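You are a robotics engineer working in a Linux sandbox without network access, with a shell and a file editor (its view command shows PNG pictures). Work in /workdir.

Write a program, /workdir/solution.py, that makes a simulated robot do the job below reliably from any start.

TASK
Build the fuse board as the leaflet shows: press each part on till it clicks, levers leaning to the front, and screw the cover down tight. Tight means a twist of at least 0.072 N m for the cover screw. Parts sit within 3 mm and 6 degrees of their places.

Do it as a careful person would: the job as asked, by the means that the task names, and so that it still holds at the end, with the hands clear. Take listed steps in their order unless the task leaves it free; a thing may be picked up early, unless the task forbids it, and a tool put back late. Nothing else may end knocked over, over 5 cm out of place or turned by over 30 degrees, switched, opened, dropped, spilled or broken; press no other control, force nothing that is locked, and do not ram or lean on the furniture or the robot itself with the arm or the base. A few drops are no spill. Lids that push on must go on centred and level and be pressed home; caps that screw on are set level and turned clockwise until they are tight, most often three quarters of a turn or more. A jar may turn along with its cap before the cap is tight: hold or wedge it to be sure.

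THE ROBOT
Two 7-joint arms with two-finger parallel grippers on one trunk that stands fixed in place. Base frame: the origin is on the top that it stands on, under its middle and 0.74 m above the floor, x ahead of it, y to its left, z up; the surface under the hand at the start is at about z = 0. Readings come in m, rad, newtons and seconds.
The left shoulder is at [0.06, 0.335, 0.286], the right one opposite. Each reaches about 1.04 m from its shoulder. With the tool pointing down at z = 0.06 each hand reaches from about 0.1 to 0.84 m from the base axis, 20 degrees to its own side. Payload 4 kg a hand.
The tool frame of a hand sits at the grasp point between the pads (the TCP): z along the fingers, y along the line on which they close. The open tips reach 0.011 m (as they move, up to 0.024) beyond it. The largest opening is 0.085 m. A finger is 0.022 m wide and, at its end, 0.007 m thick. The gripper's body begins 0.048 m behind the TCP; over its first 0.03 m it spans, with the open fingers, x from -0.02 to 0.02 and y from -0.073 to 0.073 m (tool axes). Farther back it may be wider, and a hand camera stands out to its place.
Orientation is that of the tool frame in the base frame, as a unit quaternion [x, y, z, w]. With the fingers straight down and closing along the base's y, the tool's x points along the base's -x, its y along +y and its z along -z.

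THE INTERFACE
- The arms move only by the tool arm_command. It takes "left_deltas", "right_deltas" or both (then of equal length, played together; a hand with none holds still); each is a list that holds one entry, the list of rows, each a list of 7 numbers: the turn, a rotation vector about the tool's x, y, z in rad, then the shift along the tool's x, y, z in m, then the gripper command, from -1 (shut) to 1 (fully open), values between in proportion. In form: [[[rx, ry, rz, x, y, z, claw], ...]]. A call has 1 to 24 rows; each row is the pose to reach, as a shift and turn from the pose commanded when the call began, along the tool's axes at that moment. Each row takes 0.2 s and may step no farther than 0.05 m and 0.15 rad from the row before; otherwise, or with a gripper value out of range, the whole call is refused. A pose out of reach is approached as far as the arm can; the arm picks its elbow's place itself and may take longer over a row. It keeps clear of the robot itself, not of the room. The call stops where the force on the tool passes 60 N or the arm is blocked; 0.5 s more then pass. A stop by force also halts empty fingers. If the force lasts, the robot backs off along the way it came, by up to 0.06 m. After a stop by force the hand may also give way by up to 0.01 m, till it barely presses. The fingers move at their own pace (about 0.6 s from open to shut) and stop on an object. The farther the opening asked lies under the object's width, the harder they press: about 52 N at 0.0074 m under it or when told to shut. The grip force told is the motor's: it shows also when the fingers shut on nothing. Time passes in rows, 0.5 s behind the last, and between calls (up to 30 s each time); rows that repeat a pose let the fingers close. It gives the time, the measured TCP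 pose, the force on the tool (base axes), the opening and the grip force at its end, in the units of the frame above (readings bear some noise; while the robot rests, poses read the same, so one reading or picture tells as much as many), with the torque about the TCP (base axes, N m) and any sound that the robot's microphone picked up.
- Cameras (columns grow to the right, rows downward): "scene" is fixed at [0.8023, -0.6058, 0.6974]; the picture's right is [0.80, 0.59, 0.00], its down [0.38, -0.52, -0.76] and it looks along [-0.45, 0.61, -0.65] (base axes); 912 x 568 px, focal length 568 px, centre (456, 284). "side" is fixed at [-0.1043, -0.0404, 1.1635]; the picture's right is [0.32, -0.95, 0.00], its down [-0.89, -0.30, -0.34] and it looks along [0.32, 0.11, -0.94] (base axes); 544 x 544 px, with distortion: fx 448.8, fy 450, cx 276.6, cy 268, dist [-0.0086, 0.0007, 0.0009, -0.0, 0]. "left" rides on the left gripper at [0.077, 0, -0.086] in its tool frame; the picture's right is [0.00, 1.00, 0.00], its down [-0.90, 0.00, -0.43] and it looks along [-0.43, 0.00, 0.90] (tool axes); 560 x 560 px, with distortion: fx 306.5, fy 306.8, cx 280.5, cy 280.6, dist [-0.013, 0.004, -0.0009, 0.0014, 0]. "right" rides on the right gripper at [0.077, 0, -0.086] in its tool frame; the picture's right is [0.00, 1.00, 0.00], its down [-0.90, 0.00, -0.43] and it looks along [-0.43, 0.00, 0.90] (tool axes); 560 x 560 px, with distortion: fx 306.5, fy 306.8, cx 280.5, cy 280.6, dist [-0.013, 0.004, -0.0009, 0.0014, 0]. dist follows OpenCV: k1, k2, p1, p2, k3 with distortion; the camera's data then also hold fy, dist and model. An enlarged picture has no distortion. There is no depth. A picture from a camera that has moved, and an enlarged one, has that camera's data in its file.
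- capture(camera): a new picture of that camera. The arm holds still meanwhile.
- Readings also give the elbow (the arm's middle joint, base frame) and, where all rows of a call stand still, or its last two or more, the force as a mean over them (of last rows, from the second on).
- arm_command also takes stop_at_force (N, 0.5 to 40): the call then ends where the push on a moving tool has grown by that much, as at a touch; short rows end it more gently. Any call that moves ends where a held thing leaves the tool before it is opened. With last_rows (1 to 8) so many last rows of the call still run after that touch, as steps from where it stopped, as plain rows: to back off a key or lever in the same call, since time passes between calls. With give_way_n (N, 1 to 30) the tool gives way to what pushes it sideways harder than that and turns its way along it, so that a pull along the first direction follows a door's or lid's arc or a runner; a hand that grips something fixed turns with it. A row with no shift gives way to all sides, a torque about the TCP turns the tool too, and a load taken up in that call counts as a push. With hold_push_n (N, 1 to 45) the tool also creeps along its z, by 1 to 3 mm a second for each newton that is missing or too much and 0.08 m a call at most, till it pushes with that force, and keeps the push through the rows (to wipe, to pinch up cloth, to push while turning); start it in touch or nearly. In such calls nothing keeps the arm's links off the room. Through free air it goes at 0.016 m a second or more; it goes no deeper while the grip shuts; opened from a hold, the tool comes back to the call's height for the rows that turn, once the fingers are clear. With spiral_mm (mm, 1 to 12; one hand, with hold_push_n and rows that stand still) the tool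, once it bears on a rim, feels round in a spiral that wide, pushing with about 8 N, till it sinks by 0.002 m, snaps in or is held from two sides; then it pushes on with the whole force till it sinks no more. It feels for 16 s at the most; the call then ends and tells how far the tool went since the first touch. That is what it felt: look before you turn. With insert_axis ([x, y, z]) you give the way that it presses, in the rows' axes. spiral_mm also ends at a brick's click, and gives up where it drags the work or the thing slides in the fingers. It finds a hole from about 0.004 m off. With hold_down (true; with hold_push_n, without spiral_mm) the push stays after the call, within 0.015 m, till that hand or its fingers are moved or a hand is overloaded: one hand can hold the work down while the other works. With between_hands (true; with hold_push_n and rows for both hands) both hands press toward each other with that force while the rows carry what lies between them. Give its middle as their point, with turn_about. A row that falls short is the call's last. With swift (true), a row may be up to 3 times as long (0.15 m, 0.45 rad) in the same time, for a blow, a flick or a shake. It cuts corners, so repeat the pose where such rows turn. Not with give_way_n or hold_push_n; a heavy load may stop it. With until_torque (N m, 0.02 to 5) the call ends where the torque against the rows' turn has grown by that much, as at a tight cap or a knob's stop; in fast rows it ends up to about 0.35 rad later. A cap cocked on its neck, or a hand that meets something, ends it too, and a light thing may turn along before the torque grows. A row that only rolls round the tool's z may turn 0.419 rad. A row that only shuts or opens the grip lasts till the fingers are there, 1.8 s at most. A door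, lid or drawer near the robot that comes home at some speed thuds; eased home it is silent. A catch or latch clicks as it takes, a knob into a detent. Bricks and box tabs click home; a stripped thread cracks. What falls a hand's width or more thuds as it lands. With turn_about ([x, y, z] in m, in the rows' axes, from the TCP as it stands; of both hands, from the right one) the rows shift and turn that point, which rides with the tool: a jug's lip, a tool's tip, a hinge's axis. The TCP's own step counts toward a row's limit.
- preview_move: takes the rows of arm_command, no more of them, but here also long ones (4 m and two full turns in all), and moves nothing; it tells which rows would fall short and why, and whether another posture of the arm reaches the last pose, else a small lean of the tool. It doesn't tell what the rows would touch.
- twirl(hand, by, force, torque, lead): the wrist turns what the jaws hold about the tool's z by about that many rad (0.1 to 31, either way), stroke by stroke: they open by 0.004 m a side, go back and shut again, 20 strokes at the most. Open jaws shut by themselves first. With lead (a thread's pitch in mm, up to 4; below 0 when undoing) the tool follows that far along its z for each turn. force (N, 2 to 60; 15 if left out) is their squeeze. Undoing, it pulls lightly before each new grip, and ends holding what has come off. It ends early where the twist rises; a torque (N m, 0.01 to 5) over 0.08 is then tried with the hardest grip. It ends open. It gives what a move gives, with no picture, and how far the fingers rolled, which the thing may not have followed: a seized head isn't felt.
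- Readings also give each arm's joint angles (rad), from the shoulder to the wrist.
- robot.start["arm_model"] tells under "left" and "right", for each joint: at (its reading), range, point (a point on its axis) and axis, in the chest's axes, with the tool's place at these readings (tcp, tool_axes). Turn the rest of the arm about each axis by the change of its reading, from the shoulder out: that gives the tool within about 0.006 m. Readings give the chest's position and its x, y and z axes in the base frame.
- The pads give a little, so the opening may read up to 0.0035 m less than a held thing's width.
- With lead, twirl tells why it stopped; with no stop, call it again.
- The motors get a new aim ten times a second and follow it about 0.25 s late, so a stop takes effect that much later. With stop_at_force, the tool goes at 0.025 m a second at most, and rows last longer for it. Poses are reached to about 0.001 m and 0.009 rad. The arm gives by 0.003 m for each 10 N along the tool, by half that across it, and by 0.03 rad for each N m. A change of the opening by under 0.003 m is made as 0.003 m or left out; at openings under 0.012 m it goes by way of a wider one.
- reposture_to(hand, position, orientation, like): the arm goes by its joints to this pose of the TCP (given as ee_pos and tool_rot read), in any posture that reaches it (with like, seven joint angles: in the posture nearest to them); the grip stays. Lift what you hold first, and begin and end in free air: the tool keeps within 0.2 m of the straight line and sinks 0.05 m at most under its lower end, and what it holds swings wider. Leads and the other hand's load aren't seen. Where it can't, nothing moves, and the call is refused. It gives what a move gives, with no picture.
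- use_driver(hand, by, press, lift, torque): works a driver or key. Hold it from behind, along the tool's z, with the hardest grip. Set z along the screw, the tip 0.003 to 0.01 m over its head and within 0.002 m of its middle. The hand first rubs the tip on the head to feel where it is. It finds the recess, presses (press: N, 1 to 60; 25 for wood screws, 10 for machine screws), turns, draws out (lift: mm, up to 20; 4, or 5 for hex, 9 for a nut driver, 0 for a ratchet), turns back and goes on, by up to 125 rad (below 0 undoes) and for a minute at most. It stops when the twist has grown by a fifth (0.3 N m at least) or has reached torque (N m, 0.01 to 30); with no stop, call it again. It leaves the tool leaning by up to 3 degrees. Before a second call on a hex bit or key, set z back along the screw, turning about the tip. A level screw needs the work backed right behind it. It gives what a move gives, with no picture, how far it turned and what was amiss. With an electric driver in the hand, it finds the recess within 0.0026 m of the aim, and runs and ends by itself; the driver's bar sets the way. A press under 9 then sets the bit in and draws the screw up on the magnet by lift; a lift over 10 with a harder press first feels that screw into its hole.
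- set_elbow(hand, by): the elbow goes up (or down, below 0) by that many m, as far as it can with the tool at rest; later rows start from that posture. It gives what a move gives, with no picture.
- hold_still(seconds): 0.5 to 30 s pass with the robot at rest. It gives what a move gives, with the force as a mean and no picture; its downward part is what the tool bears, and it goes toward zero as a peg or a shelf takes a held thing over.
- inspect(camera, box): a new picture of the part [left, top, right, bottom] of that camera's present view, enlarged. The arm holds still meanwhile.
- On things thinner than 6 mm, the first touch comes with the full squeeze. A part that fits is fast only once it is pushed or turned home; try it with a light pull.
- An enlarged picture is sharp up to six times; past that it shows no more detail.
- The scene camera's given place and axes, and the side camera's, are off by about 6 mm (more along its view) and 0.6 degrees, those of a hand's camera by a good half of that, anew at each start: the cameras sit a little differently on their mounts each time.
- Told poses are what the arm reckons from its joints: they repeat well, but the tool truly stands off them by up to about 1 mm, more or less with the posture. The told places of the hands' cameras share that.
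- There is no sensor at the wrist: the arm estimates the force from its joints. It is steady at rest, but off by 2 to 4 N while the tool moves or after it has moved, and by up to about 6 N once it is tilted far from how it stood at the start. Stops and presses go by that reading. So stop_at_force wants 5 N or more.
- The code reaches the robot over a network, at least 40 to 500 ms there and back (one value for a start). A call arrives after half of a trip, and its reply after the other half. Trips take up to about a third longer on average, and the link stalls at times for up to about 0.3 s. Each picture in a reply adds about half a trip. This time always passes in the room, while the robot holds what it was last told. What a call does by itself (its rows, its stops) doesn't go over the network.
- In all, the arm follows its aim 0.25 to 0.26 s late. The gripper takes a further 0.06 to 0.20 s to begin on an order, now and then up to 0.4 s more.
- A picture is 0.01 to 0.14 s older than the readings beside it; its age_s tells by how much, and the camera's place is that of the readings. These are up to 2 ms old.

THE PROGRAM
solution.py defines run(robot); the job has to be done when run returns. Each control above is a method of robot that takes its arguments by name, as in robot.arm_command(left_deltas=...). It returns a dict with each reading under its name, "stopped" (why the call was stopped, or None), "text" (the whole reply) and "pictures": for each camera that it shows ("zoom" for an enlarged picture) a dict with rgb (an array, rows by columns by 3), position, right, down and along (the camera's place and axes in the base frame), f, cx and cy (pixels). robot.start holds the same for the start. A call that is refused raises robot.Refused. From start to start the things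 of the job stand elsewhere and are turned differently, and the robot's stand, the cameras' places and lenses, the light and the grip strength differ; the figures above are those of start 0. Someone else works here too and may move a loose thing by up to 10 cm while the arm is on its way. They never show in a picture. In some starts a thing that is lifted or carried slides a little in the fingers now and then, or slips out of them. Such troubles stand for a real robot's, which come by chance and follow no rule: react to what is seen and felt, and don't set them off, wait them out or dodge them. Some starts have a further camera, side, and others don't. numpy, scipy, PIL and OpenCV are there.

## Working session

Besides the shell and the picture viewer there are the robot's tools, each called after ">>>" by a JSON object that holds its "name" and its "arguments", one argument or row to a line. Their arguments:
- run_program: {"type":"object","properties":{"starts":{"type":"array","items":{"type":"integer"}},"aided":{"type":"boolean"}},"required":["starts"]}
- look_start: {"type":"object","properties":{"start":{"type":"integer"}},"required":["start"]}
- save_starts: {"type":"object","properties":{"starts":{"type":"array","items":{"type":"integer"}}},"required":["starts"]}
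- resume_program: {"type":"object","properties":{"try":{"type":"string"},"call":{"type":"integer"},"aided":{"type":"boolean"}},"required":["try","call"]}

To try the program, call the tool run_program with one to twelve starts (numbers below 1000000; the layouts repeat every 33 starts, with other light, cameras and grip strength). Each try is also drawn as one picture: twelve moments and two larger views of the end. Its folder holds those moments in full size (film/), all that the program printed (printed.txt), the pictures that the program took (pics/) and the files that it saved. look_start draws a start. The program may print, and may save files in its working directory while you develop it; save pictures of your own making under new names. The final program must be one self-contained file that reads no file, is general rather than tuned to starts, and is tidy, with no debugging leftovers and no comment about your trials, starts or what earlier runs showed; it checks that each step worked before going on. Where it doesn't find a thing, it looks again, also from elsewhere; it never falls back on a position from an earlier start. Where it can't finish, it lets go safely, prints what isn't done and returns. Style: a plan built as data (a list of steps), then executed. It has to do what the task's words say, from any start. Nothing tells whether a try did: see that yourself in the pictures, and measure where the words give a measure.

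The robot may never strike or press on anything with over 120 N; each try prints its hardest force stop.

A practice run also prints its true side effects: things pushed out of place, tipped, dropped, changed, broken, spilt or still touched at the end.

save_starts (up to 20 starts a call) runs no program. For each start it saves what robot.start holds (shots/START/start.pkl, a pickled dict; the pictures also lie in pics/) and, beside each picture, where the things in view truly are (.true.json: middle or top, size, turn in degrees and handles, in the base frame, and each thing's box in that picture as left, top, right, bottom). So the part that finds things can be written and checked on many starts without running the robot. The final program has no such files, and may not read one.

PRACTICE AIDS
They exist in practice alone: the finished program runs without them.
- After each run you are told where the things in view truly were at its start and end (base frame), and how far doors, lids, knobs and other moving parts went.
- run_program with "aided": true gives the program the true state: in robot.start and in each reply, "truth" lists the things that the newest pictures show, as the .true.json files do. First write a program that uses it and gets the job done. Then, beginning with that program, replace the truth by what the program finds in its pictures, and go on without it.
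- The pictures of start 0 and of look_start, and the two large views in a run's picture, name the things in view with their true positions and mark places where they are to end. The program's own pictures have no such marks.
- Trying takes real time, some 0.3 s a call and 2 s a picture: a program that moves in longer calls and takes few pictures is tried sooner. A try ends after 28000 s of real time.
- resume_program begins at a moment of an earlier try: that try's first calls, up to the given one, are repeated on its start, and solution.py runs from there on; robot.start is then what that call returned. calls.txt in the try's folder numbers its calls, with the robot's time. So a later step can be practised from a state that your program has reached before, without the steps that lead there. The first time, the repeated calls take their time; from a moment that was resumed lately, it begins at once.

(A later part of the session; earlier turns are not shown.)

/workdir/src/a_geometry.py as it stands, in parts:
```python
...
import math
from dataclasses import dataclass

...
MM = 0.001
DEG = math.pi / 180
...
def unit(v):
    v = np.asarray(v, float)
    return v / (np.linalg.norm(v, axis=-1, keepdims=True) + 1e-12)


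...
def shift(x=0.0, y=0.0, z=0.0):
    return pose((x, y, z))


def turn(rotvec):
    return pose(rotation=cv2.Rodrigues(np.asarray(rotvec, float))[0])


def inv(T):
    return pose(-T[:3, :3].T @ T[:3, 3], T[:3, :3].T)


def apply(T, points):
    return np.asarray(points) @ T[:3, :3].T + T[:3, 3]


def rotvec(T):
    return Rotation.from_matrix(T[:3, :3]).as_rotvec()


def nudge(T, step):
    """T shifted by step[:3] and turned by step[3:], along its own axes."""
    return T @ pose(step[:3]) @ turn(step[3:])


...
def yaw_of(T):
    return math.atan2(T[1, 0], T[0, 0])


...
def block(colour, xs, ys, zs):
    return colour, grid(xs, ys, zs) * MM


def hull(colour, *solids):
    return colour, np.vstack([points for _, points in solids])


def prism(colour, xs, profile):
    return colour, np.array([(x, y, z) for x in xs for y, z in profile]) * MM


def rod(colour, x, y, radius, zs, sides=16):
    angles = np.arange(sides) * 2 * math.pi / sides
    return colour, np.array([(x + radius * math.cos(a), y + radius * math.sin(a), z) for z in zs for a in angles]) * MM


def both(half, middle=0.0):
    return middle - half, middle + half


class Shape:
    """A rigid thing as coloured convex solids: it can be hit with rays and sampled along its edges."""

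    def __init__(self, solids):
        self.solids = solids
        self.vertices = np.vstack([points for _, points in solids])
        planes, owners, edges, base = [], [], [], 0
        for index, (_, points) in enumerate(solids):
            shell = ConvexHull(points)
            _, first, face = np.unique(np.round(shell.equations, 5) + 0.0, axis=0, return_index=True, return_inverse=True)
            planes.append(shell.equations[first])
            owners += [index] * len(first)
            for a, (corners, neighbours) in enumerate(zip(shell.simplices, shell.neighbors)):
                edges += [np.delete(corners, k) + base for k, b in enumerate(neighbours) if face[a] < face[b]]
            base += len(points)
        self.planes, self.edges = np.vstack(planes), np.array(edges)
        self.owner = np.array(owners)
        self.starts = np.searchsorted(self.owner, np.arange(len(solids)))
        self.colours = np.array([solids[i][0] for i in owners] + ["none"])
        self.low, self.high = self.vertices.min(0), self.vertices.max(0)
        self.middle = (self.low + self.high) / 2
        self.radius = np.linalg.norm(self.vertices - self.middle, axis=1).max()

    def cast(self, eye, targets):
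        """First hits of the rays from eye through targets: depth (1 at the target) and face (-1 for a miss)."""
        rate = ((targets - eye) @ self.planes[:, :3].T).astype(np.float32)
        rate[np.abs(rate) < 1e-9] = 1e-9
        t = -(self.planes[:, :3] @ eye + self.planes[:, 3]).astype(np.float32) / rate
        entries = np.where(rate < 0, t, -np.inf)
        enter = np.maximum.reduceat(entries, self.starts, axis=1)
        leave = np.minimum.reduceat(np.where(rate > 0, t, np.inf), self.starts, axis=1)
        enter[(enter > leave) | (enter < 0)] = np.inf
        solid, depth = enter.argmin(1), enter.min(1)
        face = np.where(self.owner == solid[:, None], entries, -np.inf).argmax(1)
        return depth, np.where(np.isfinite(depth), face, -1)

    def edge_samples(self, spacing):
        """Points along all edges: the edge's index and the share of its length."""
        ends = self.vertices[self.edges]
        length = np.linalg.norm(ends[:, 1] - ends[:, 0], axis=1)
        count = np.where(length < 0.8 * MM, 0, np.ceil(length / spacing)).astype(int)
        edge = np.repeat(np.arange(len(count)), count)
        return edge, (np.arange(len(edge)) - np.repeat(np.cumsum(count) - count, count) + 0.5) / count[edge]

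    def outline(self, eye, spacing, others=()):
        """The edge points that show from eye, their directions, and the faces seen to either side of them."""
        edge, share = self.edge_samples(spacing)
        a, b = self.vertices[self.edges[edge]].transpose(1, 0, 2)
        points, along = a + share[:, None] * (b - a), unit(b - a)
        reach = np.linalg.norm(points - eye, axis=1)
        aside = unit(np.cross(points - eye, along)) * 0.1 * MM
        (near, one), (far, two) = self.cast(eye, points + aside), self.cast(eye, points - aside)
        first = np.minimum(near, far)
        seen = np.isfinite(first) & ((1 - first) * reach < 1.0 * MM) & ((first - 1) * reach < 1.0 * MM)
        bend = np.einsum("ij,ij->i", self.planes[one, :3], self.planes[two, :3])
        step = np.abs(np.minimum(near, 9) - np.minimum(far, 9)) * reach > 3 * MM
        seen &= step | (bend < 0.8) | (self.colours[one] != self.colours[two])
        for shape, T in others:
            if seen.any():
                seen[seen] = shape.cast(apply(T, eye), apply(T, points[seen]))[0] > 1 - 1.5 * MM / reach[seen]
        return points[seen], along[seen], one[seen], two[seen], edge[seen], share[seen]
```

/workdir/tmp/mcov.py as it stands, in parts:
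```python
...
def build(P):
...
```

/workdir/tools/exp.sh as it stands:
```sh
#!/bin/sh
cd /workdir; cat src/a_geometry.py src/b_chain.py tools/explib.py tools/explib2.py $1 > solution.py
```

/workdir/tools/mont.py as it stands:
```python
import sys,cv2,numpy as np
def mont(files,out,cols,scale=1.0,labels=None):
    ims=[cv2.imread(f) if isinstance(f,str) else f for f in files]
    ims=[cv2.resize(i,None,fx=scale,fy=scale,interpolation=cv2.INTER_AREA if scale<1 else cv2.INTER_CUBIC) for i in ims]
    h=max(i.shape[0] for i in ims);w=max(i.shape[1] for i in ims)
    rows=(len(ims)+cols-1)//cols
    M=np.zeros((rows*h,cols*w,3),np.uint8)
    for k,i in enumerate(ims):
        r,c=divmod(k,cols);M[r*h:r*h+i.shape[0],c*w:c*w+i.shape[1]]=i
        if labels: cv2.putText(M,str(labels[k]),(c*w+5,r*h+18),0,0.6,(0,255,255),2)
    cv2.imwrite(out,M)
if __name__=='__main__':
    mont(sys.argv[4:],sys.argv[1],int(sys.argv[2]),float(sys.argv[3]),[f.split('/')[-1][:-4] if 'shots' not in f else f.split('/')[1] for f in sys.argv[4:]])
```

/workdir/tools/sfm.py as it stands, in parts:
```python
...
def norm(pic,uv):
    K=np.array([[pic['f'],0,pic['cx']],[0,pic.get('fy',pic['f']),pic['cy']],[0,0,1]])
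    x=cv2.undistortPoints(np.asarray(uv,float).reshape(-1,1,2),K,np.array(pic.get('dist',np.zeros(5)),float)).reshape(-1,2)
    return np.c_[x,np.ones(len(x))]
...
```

View /workdir/tmp/a.png

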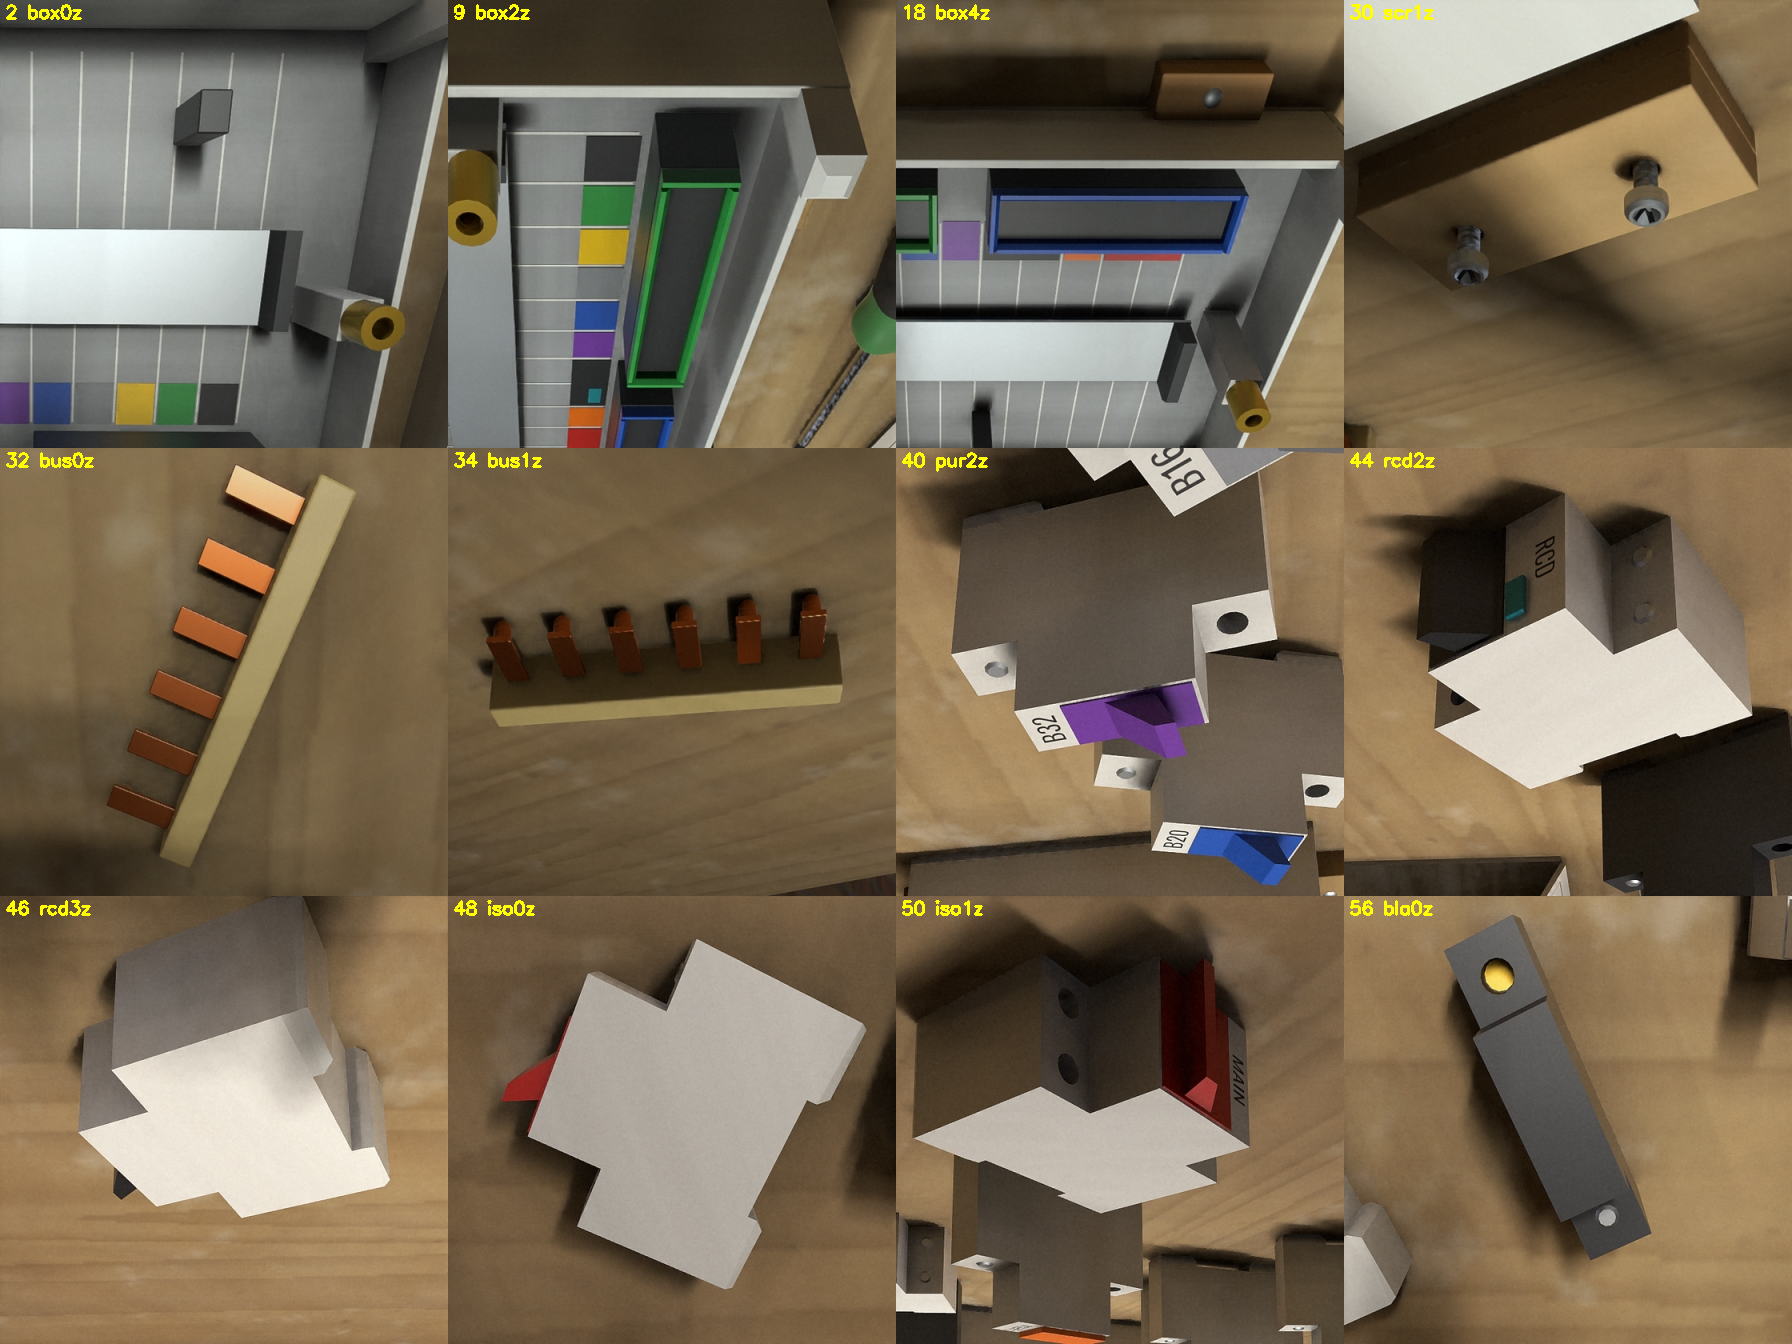

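```bash
cd /workdir; python - <<'E'
import pickle,sys,numpy as np,cv2
sys.path.insert(0,'tools')
from mont import mont
ims=[]
for r,tag,box in [('018_start14','l4',(0,0,560,400)),('018_start27','l2',(280,0,560,200)),('018_start19','l4',(0,0,560,400)),('018_start13','r1',(0,100,350,350)),('018_start22','r3',(0,0,560,400)),('018_start22','l4',(0,0,560,400))]:
    L={l['tag']:l for l in pickle.load(open(f'runs/{r}/log.pkl','rb'))}
    im=L[tag]['pic']['rgb'][box[1]:box[3],box[0]:box[2],::-1]
    ims.append(cv2.resize(im,(784,560),interpolation=cv2.INTER_CUBIC))
mont(ims,'tmp/a.png',2,1)
print({k:(v if k!='rgb' else v.shape) for k,v in L['l4']['pic'].items()})
print(L['start']['start'].keys())
print(L['start']['start']['left_tool_rot'],L['start']['start']['left_joint angles'])
E
```

```text
{'position': array([0.5486, 0.0789, 0.5596]), 'right': array([-0.3372, -0.9414, -0.0084]), 'down': array([-0.936 ,  0.3362, -0.1042]), 'along': array([ 0.1008, -0.0272, -0.9946]), 'f': 306.5, 'cx': 280.5, 'cy': 280.6, 'fy': 306.8, 'dist': array([-0.013 ,  0.004 , -0.0009,  0.0014,  0.    ]), 'model': 'radial', 'age_s': 0.027, 'rgb': (560, 560, 3)}
dict_keys(['stopped', 'text', 'time_s', 'left_ee_pos', 'left_tool_rot', 'left_ft_force', 'left_wrist_torque', 'left_opening', 'left_gripper_force', 'left_joint angles', 'left_elbow', 'right_ee_pos', 'right_tool_rot', 'right_ft_force', 'right_wrist_torque', 'right_opening', 'right_gripper_force', 'right_joint angles', 'right_elbow', 'chest position', 'chest axes', 'truth', 'arm_model'])
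[0.0, 1.0, -0.001, 0.0] [0.454, 0.201, -0.272, 1.47, 0.054, 1.477, 2.416]
```

View /workdir/tmp/a.png

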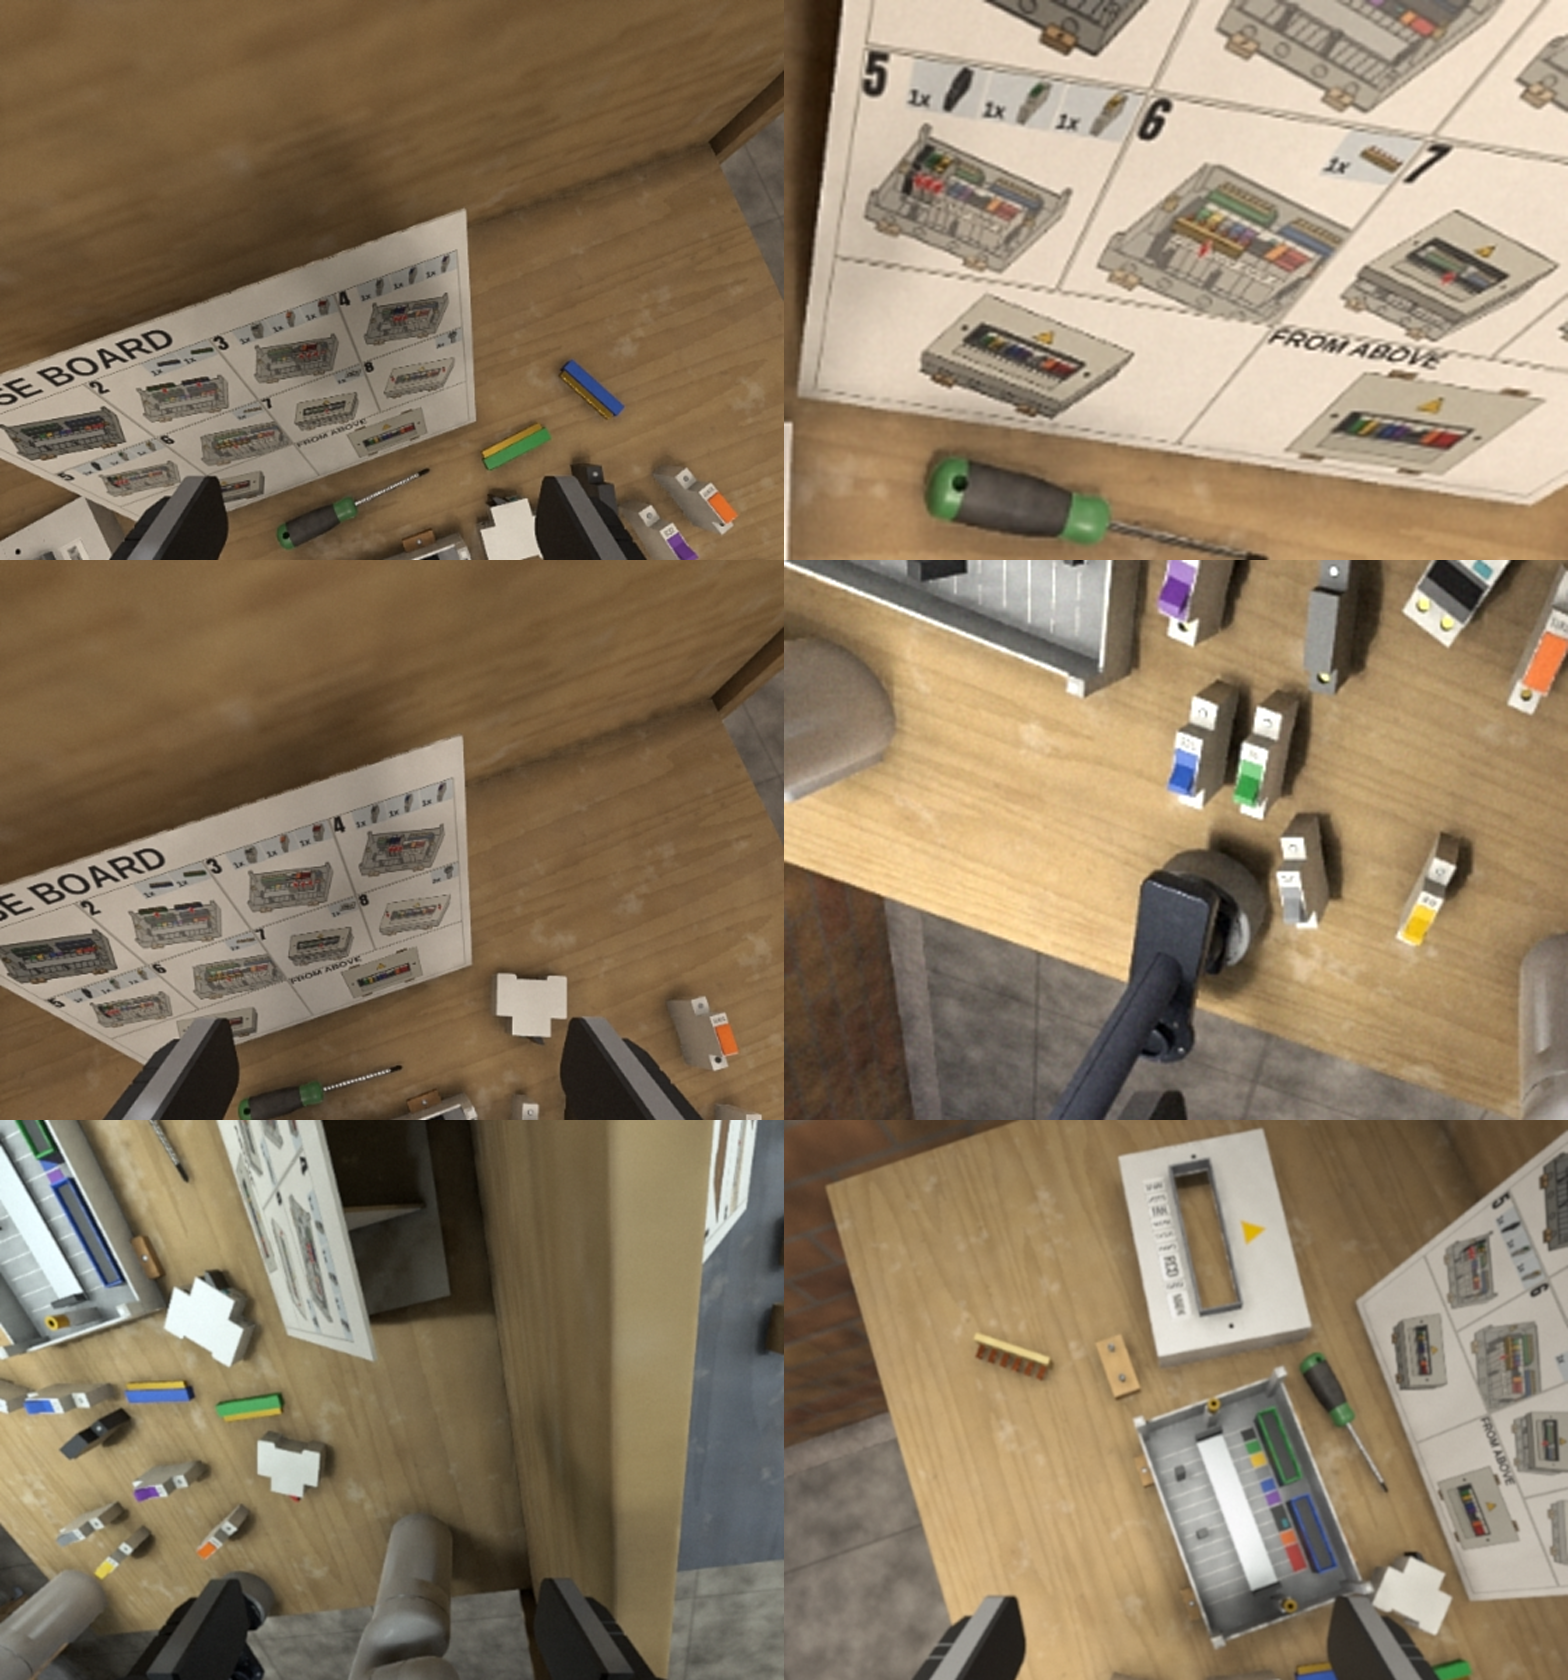

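```bash
cd /workdir; python - <<'E'
import re
s=open('src/a_geometry.py').read()
i=s.index('def rod(');j=s.index('def both(')
s=s[:i]+'''def rod(colour, x, y, radii, zs, sides=16):
    """A round solid about z with one radius, or with one for each height."""
    angles = (np.arange(sides) + 0.5) * 2 * math.pi / sides
    rings = zip(np.broadcast_to(radii, len(zs)), zs)
    return colour, np.array([(x + r * math.cos(a), y + r * math.sin(a), z) for r, z in rings for a in angles]) * MM


'''+s[j:]
i=s.index('class Shape:')
s=s[:i]+'''class Shape:
    """A rigid thing as coloured convex solids: it can be hit with rays, sampled and kept clear of."""

    def __init__(self, solids):
        self.vertices = np.vstack([points for _, points in solids])
        planes, owners, edges, base = [], [], [], 0
        for index, (_, points) in enumerate(solids):
            shell = ConvexHull(points)
            _, first, face = np.unique(np.round(shell.equations, 5) + 0.0, axis=0, return_index=True, return_inverse=True)
            planes.append(shell.equations[first])
            owners += [index] * len(first)
            for a, (corners, neighbours) in enumerate(zip(shell.simplices, shell.neighbors)):
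                edges += [np.delete(corners, k) + base for k, b in enumerate(neighbours) if face[a] < face[b]]
            base += len(points)
        self.planes, self.edges = np.vstack(planes), np.array(edges)
        self.owner = np.array(owners)
        self.starts = np.searchsorted(self.owner, np.arange(len(solids)))
        self.colours = np.array([solids[i][0] for i in owners] + ["none"])
        self.low, self.high = self.vertices.min(0), self.vertices.max(0)
        self.middle = (self.low + self.high) / 2
        self.radius = np.linalg.norm(self.vertices - self.middle, axis=1).max()

    def distance(self, points):
        """A lower bound for how far each point is from the shape; below zero inside it."""
        heights = points.astype(np.float32) @ self.planes[:, :3].T.astype(np.float32) + self.planes[:, 3].astype(np.float32)
        return np.maximum.reduceat(heights, self.starts, axis=1).min(1)

    def cast(self, eye, targets):
        """First hits of the rays from eye through targets: depth (1 at the target) and face (-1 for a miss)."""
        depths, faces = np.full(len(targets), np.inf), np.full(len(targets), -1)
        near = np.linalg.norm(np.cross(unit(targets - eye), self.middle - eye), axis=1) < self.radius
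        if near.any():
            rate = ((targets[near] - eye) @ self.planes[:, :3].T).astype(np.float32)
            rate[np.abs(rate) < 1e-9] = 1e-9
            t = -(self.planes[:, :3] @ eye + self.planes[:, 3]).astype(np.float32) / rate
            entries = np.where(rate < 0, t, -np.inf)
            enter = np.maximum.reduceat(entries, self.starts, axis=1)
            leave = np.minimum.reduceat(np.where(rate > 0, t, np.inf), self.starts, axis=1)
            enter[(enter > leave) | (enter < 0)] = np.inf
            depths[near] = enter.min(1)
            faces[near] = np.where(self.owner == enter.argmin(1)[:, None], entries, -np.inf).argmax(1)
        return depths, np.where(np.isfinite(depths), faces, -1)

    def edge_points(self, spacing):
        """Points along all edges, and the direction of the edge at each."""
        a, b = self.vertices[self.edges].transpose(1, 0, 2)
        length = np.linalg.norm(b - a, axis=1)
        count = np.where(length < 0.8 * MM, 0, np.ceil(length / spacing)).astype(int)
        edge = np.repeat(np.arange(len(count)), count)
        share = (np.arange(len(edge)) - np.repeat(np.cumsum(count) - count, count) + 0.5) / count[edge]
        return a[edge] + share[:, None] * (b - a)[edge], unit(b - a)[edge], (length / np.maximum(count, 1))[edge] / spacing

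    def outline(self, eye, spacing):
        """The edge points that show from eye, their directions, and how much of an edge each one stands for."""
        points, along, weight = self.edge_points(spacing)
        reach = np.linalg.norm(points - eye, axis=1)
        aside = unit(np.cross(points - eye, along)) * 0.1 * MM
        (near, one), (far, two) = self.cast(eye, points + aside), self.cast(eye, points - aside)
        seen = np.abs(np.minimum(near, far) - 1) * reach < 1.0 * MM
        bend = np.einsum("ij,ij->i", self.planes[one, :3], self.planes[two, :3])
        step = np.abs(np.minimum(near, 9) - np.minimum(far, 9)) * reach > 3 * MM
        seen &= step | (bend < 0.7) | (self.colours[one] != self.colours[two])
        return points[seen], along[seen], weight[seen]
'''
s=s.replace("from dataclasses import dataclass","from dataclasses import dataclass, field\nfrom functools import cache, cached_property")
open('src/a_geometry.py','w').write(s)
E
cat > src/c_shapes.py <<'E'


# ---------------------------------------------------------------- the shapes of the things, in mm

PITCH = 18
RAIL_Y = -10
SCREW_X = 123
TRAY_X, TRAY_Y = 58, 66
SLOTS = {"dark": (-90, 1), "green": (-72, 1), "yellow": (-54, 1), "grey": (-36, 1), "blue": (-18, 1),
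         "purple": (0, 1), "black": (27, 2), "orange": (54, 1), "red": (81, 2)}


def box_shape():
    """The open box: x to the right, y to the back, the origin on the bench between the two screw posts."""
    solids = [block("grey", both(140), both(95), (0, 3)), block("", both(105), both(17.5, RAIL_Y), (3, 13))]
    for k, tray in ((-1, "green"), (1, "blue")):
        solids += [block("grey", both(140), (k * 95, k * 92), (0, 44.5)), block("grey", (k * 140, k * 137), both(95), (0, 44.5)),
                   hull("dark", block("", (k * 100, k * 107), both(17.5, RAIL_Y), (3, 26)),
                        block("", (k * 101.5, k * 107), both(17.5, RAIL_Y), (3, 29))),
                   block("dark", both(47.6, k * TRAY_X), both(11.6, TRAY_Y), (0, 27)),
                   block("grey", both(7, k * SCREW_X), both(7), (0, 54.5)),
                   rod("brass", k * SCREW_X, 0, 7, (54.5, 72)), rod("", k * SCREW_X, 0, 3, (60, 72.05), 8)]
        for j in (-1, 1):
            solids += [block(tray, both(47.6, k * TRAY_X), (TRAY_Y + j * 11.6, TRAY_Y + j * 8.5), (27, 32.5)),
                       block(tray, (k * TRAY_X + j * 47.6, k * TRAY_X + j * 44.5), both(11.6, TRAY_Y), (27, 32.5)),
                       hull("grey", block("", (k * 140, k * 128), (j * 95, j * 83), (0, 69)),
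                            block("", (k * 137.3, k * 130.7), (j * 92.3, j * 85.7), (0, 73)))]
    solids += [block("dark", both(4.6, x), both(5.8, -62), (0, 50)) for x in (-67, 13)]
    solids += [block(colour, both(width * PITCH / 2 - 0.8, x), (33, 51), (0, 3.1)) for colour, (x, width) in SLOTS.items()]
    solids += [block("", both(0.15, (i - 5.5) * PITCH), (-85, 33), (0, 3.05)) for i in range(0)]
    return Shape(solids)


def module_shape(colour):
    """A module that stands on its feet, its lever leaning to -y."""
    width = SLOTS[colour][1]
    half, body = width * PITCH / 2 - 0.2, "dark" if colour == "dark" else "white"
    solids = [block(body, both(half), both(41), (6, 50)), block(body, both(half), both(22.5), (6, 72))]
    for k in (-1, 1):
        solids.append(hull(body, block("", both(half), (k * 17.8, k * 41), (3, 7)),
                           block("", both(half - 1.2), (k * 20.4, k * 39.9), (0, 3))))
    for x in (np.arange(width) - (width - 1) / 2) * PITCH:
        solids += [rod("hole", x, -31, 3.9, (40, 50.05), 8), rod("steel", x, 32, 3.1, (40, 50.3), 8)]
    if colour == "orange":
        solids.append(block(colour, both(half - 1.1), (-20.7, 10.9), (70, 74.3)))
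    elif colour != "dark":
        solids += [block(colour, both(half - 0.9), (-21.6, 11 if colour != "black" else 1), (70, 72.2)),
                   prism(colour, both(half - 2), [(-12, 72), (1, 72), (-17, 82), (-12, 82)])]
    return Shape(solids)


def bar_shape(colour):
    return Shape([hull(colour, block("", both(44), both(8), (1.2, 16)), block("", both(42.8), both(6.8), (0, 1))),
                  block("brass", both(41), both(4.6), (5, 24.4))])


def busbar_shape():
    solids = [block("cream", both(54), (-14.7, -5), (0, 19))]
    for x in (np.arange(6) - 2.5) * PITCH:
        solids += [block("copper", both(3.5, x), (-6, 14.5), (7.5, 9)), rod("copper", x, 11, 2.3, (0, 8), 6)]
    return Shape(solids)


def cover_shape():
    solids = [block("", both(99.4), (-74, -40), (34, 35.6)),
              ("yellow", np.array([(x, y, z) for x, y in ((-17.7, 42), (17.7, 42), (0, 73)) for z in (34, 35.6)]) * MM)]
    for k in (-1, 1):
        solids += [block("white", both(144.5), (k * 99.5, RAIL_Y + k * 26), (32.5, 35.5)),
                   block("white", (k * 144.5, k * 102.5), both(99.5), (32.5, 35.5)),
                   block("white", (k * 144.5, k * 141.5), both(99.5), (0, 35.5)),
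                   block("white", both(144.5), (k * 99.5, k * 96.5), (0, 35.5)),
                   block("", both(104), (RAIL_Y + k * 25, RAIL_Y + k * 27.9), (35.5, 50)),
                   block("", (k * 104, k * 101.5), both(27.9, RAIL_Y), (35.5, 50)),
                   rod("hole", k * SCREW_X, 0, 3, (33, 35.55), 8)]
    return Shape(solids)


def screw_shape():
    return Shape([rod("steel", 0, 0, 2.5, (0, 16.5), 8), rod("steel", 0, 0, 4.4, (16, 20), 12)])


def holder_shape():
    """The wooden block in which the screws wait, with their heads as marks."""
    return Shape([block("timber", both(39.5), both(17.8), (0, 15.5)), *(rod("steel", x, 0, 4.4, (22, 26), 8) for x in (-22, 22))])


def driver_shape():
    """The screwdriver, from its tip up along z."""
    return Shape([rod("", 0, 0, (1, 2.8, 2.8), (0, 6, 101), 8), rod("green", 0, 0, (9, 12.5, 12.5), (100, 106, 124), 12),
                  rod("dark", 0, 0, (13, 16, 16), (124, 150, 183), 12), rod("green", 0, 0, (16, 14, 8), (183, 197, 204), 12)])


def leaflet_shape():
    """The leaning card, its lower edge on the x axis, and the stand behind it."""
    return Shape([prism("paper", both(210), [(0, 0), (1, 0), (134, 265), (135, 265)])])
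E
cat > src/d_vision.py <<'E'


# ---------------------------------------------------------------- pictures, and fitting shapes to them

EDGE_SLOPE = 0.04


class View:
    """A picture from a hand's camera. The camera's mount is shared, so that a better one corrects old views too."""

    def __init__(self, picture, mount, robot=()):
        self.picture, self.mount = picture, mount
        axes = np.column_stack([picture[name] for name in ("right", "down", "along")])
        self.told = pose(picture["position"], Rotation.from_matrix(axes).as_matrix())
        self.focal = np.array([picture["f"], picture.get("fy", picture["f"])])
        self.centre = np.array([picture["cx"], picture["cy"]]) - 0.5
        self.size = np.array(picture["rgb"].shape[1::-1])
        self.shade = np.log(cv2.GaussianBlur(picture["rgb"].astype(np.float32), (0, 0), 0.7) + 12)
        self.robot = robot

    @property
    def pose(self):
        return nudge(self.told, self.mount)

    def project(self, points):
        local = apply(inv(self.pose), points)
        flat = np.clip(local[..., :2] / np.maximum(local[..., 2:], 1e-3), -1.6, 1.6)
        k1, k2, p1, p2, _ = self.picture.get("dist", np.zeros(5))
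        square = (flat ** 2).sum(-1, keepdims=True)
        flat = flat * (1 + k1 * square + k2 * square ** 2 + 2 * (flat @ (p2, p1))[..., None]) + square * (p2, p1)
        return self.centre + self.focal * flat

    def grain(self, point):
        """The width of a pixel at a point."""
        return np.linalg.norm(point - self.told[:3, 3]) / self.focal[0]

    def shows(self, points, bodies=()):
        """Which points are in the picture and hidden neither by the robot nor by the given bodies."""
        uv, eye = self.project(points), self.pose[:3, 3]
        seen = ((uv > 3) & (uv < self.size - 4)).all(-1)
        for shape, T in (*self.robot, *bodies):
            if seen.any():
                local = apply(inv(T), np.vstack([eye, points[seen]]))
                seen[seen] = (1 - shape.cast(local[0], local[1:])[0]) * np.linalg.norm(local[1:] - local[0], axis=1) < 1.5 * MM
        return seen

    @staticmethod
    def read(image, uv):
        uv = uv.astype(np.float32)
        return cv2.remap(image, uv[..., 0], uv[..., 1], cv2.INTER_LINEAR, borderMode=cv2.BORDER_REPLICATE)

    def edges(self, shape, T, reach, bodies):
        """For points on the shape's outline: how a motion moves them across it, and the edges that lie within reach."""
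        grain = self.grain(apply(T, shape.middle))
        points, along, weight = shape.outline(apply(inv(T), self.pose[:3, 3]), max(5 * grain, shape.radius / 40))
        points, along = apply(T, points), along @ T[:3, :3].T
        seen = self.shows(points, bodies)
        if seen.sum() < 8:
            return None
        points, along = points[seen], along[seen]
        uv = self.project(points)
        motion = (self.project(points[:, None] + 1e-4 * np.eye(3)) - uv[:, None]) / 1e-4
        tangent = unit(np.einsum("ij,ijk->ik", along, motion))
        normal = tangent[:, ::-1] * (-1, 1)
        steps = np.arange(-(far := math.ceil(max(reach / grain, 1.5) + 1)), far + 0.1, 0.5)
        across = uv[:, None] + steps[:, None] * normal[:, None]
        profile = sum(self.read(self.shade, across + k * tangent[:, None]) for k in (-1.5, 0, 1.5)) / 3
        slope = np.linalg.norm(profile[:, 2:] - profile[:, :-2], axis=2)
        before, here, after = slope[:, :-2], slope[:, 1:-1], slope[:, 2:]
        peak = (here > before) & (here >= after)
        places = steps[2:-2] + np.where(peak, 0.25 * (before - after) / np.minimum(before - 2 * here + after, -1e-9), 0)
        strengths = peak * here ** 2 / (here ** 2 + EDGE_SLOPE ** 2)
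        return points, np.einsum("ijk,ik->ij", motion, normal), places, strengths, weight[seen], np.full(len(uv), grain)


def fit(shape, guess, views, frame, spread, reaches, bodies=()):
    """Moves a shape till its outline lies on the edges in the views. spread: how far it may shift and turn in frame.

    Gives the pose and the share of the outline that then has an edge under it."""
    move, T, support = np.zeros(6), guess, 0.0
    for reach in reaches:
        found = [e for view in views if (e := view.edges(shape, T, reach, bodies))]
        if not found:
            return T, 0.0
        width = max(e[2].shape[1] for e in found)
        points, across, weight, grain = (np.concatenate([e[i] for e in found]) for i in (0, 1, 4, 5))
        places, strengths = (np.vstack([np.pad(e[i], ((0, 0), (0, width - e[i].shape[1]))) for e in found]) for i in (2, 3))
        moved = nudge(frame, move * spread)
        across = across @ moved[:3, :3]
        J = np.hstack([across, np.cross(apply(inv(moved), points), across)]) * spread
        step = np.zeros(6)
        for share in (0.6, 0.5, 0.4, 0.3, 0.25, 0.2, 0.15, 0.1, 0.1):
            blur = np.maximum(share * reach / grain, 0.6)
            misses = places - (J @ step)[:, None]
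            pulls = strengths * np.exp(-0.5 * (misses / blur[:, None]) ** 2)
            total = pulls.sum(1) + 0.15
            trust = weight * pulls.sum(1) / total / blur ** 2
            step += np.linalg.solve(J.T @ (J * trust[:, None]) + 4 * np.eye(6),
                                    J.T @ (weight * (pulls * misses).sum(1) / total / blur ** 2) - 4 * (move + step))
        move += step
        T = nudge(frame, move * spread) @ inv(frame) @ guess
        tolerance = np.maximum(0.8, 0.3 * MM / grain)[:, None]
        support = np.average((strengths * np.exp(-0.5 * (misses / tolerance) ** 2)).max(1), weights=weight)
    return T, support
E
cat > tools/build.py <<'E'
import glob,sys
src=''.join(open(f).read() for f in sorted(glob.glob('/workdir/src/*.py')))
open('/workdir/lib.py','w').write(src)
if len(sys.argv)>1: open('/workdir/solution.py','w').write(src+''.join(open(f).read() for f in sys.argv[1:] if f!='final'))
E
cat > tools/dev.py <<'E'
import sys,os,pickle,json,glob,time
sys.path[:0]=['/workdir','/workdir/tools']
os.environ['OMP_NUM_THREADS']=os.environ['OPENBLAS_NUM_THREADS']='1'
os.system('python /workdir/tools/build.py')
from lib import *
from mont import mont
np.set_printoptions(precision=2,suppress=True,linewidth=180)
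RUNS={int(d.split('start')[1]):d for d in glob.glob('/workdir/runs/01[78]_start*')}
def load(s):
    L=pickle.load(open(RUNS[s]+'/log.pkl','rb'));return L[0]['start'],{l['tag']:l for l in L[1:]}
def truth(s):
    th={}
    ts=[t for f in glob.glob(f'/workdir/shots/{s}/pics/*.true.json') for t in json.load(open(f))['things']]
    if s in RUNS: ts+=[t for l in load(s)[1].values() for t in l['truth']]
    for t in ts:
        n=t['name']
        if n=='leaflet' and t['centre'][0]>0.8: continue
        if n=='cover screw': th.setdefault(n,{})[tuple(t['centre'])]=t
        else: th[n]=t
    return th
def draw(v,bodies,scale=1,crop=None,bodies2=()):
    im=cv2.resize(v.picture['rgb'][:,:,::-1].copy(),None,fx=scale,fy=scale,interpolation=cv2.INTER_CUBIC)
    for bs,col in ((bodies,(255,0,255)),(bodies2,(255,255,0))):
      for S,T in bs:
        P=S.outline(apply(inv(T),v.pose[:3,3]),max(0.0005,v.grain(apply(T,S.middle))*3/scale))[0]
        if not len(P): continue
        for u,w in (v.project(apply(T,P))+0.5)*scale-0.5:
            if abs(u)<5000 and abs(w)<5000: cv2.circle(im,(int(u*16),int(w*16)),8,col,-1,cv2.LINE_AA,4)
    if crop is not None:
        P,h=crop;u,w=((v.project(np.asarray(P))+0.5)*scale).astype(int);im=cv2.copyMakeBorder(im,h,h,h,h,0)
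        u=np.clip(u,0,560*scale);w=np.clip(w,0,560*scale);im=im[w:w+2*h,u:u+2*h].copy()
    return im
def xyz(T): return np.r_[T[:3,3]*1000,yaw_of(T)/DEG]
E
cat > tmp/t.py <<'E'
import sys;sys.path.insert(0,'/workdir/tools')
from dev import *
B=box_shape();ims=[]
for s in sorted(RUNS):
    st,L=load(s);th=truth(s);c=np.mean(list(th['cover screw']),0)
    a=-90*DEG if s not in(16,22) else math.pi
    G=shift(c[0],c[1])@turn(Z*a)@shift(.235,.09)
    out=[]
    for tag in('l3','lc','r1'):
        v=View(L[tag]['pic'],np.zeros(6));t=time.time()
        T,sup=fit(B,G,[v],G,np.array([.01,.01,.01,.02,.02,.03]),(.012,.005,.002))
        out.append((np.r_[T[:3,3]*1000-G[:3,3]*1000,rotvec(inv(G)@T)*1000].round(1).tolist(),round(sup,2)))
        if tag=='lc': ims.append(draw(v,[(B,T)]))
    print(s,out,round(time.time()-t,2))
mont(ims[:6],'tmp/a.png',3,1)
E
python tmp/t.py
```

```text
0 [([3.4, 2.1, 2.0, -8.7, -4.0, -0.4], np.float64(0.75)), ([3.3, 1.8, 1.9, 2.5, 1.6, -3.8], np.float64(0.76)), ([0.8, 13.5, -16.3, 10.3, 8.7, 1.6], np.float64(0.59))] 0.07
1 [([5.8, -2.5, 4.8, -4.7, -4.6, 4.2], np.float64(0.68)), ([5.1, -1.8, 4.7, 8.1, -2.5, 5.1], np.float64(0.74)), ([-3.0, -0.9, 1.6, -2.1, 2.2, -3.3], np.float64(0.76))] 0.08
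2 [([-5.4, 4.4, -1.8, -13.0, 8.9, 2.4], np.float64(0.77)), ([-3.7, 3.0, -2.3, 1.5, 7.5, 1.1], np.float64(0.81)), ([-3.2, -0.7, 1.0, -9.0, -8.0, -4.0], np.float64(0.77))] 0.09
4 [([1.2, -0.6, -2.9, 1.1, -3.1, 6.8], np.float64(0.75)), ([0.7, -0.7, -3.1, 7.6, -0.5, 5.7], np.float64(0.8)), ([0.4, 13.4, -21.2, 34.0, 10.6, -3.8], np.float64(0.42))] 0.07
6 [([-4.0, 1.3, -0.2, -9.8, 0.2, -0.9], np.float64(0.78)), ([-2.9, 0.8, -0.1, -0.5, 3.4, -1.2], np.float64(0.82)), ([1.7, 2.2, 3.8, -7.7, -4.4, -1.8], np.float64(0.75))] 0.08
10 [([4.2, -3.5, 3.1, -11.8, -5.4, 6.3], np.float64(0.71)), ([4.9, -2.9, 3.1, -0.8, -2.8, 6.1], np.float64(0.77)), ([-3.3, -3.1, 2.3, -1.1, 0.2, -1.0], np.float64(0.71))] 0.08
13 [([-0.4, -1.3, -1.0, -3.3, 0.3, -2.4], np.float64(0.8)), ([-0.4, -1.6, -1.7, -0.6, 3.3, -3.1], np.float64(0.76)), ([-3.0, -6.1, 2.2, 8.9, 2.9, 1.7], np.float64(0.75))] 0.07
14 [([7.0, 1.4, 5.0, 3.3, -4.8, 1.6], np.float64(0.76)), ([5.0, 2.0, 4.8, 10.6, -2.7, 1.3], np.float64(0.8)), ([-7.4, 5.8, -2.9, -1.6, 19.2, -3.3], np.float64(0.67))] 0.07
16 [([-2.0, 1.8, 2.5, 1.3, -13.1, 3.3], np.float64(0.68)), ([0.0, 0.0, 0.0, 0.0, 0.0, 0.0], 0.0), ([0.0, 0.0, 0.0, 0.0, 0.0, 0.0], 0.0)] 0.02
17 [([0.3, 2.0, -2.0, -1.2, 1.1, -2.7], np.float64(0.81)), ([0.7, 2.5, -2.2, 0.8, -1.9, -1.0], np.float64(0.79)), ([5.0, -2.6, 4.8, -2.4, -9.3, 4.5], np.float64(0.6))] 0.07
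19 [([8.7, -5.7, 7.5, 3.0, -5.7, 5.8], np.float64(0.75)), ([5.9, -3.6, 4.4, 2.0, 7.0, -0.2], np.float64(0.49)), ([-6.4, -0.1, -5.1, -0.7, 0.6, 5.0], np.float64(0.77))] 0.06
22 [([-1.9, -2.3, 0.1, -1.5, 4.8, -1.4], np.float64(0.75)), ([0.0, 0.0, 0.0, 0.0, 0.0, 0.0], 0.0), ([0.0, 0.0, 0.0, 0.0, 0.0, 0.0], 0.0)] 0.02
27 [([3.1, 1.0, 2.6, -7.6, -7.5, -2.1], np.float64(0.77)), ([4.4, 2.4, 2.7, -0.2, -4.6, -1.6], np.float64(0.81)), ([-5.8, -3.5, -2.2, -3.4, 1.6, -6.5], np.float64(0.83))] 0.07
30 [([2.2, 8.4, 5.1, -6.0, -0.3, -3.3], np.float64(0.74)), ([2.1, 7.2, 4.0, -8.5, -2.5, -3.4], np.float64(0.71)), ([-0.6, -0.4, 4.8, 6.5, 13.4, 1.0], np.float64(0.65))] 0.07
31 [([4.7, 0.7, 1.1, 6.9, -0.4, 1.0], np.float64(0.8)), ([3.0, 0.6, 1.4, 9.7, 2.2, -0.4], np.float64(0.78)), ([1.5, 0.9, -2.5, 14.1, 4.9, -3.8], np.float64(0.73))] 0.06
```

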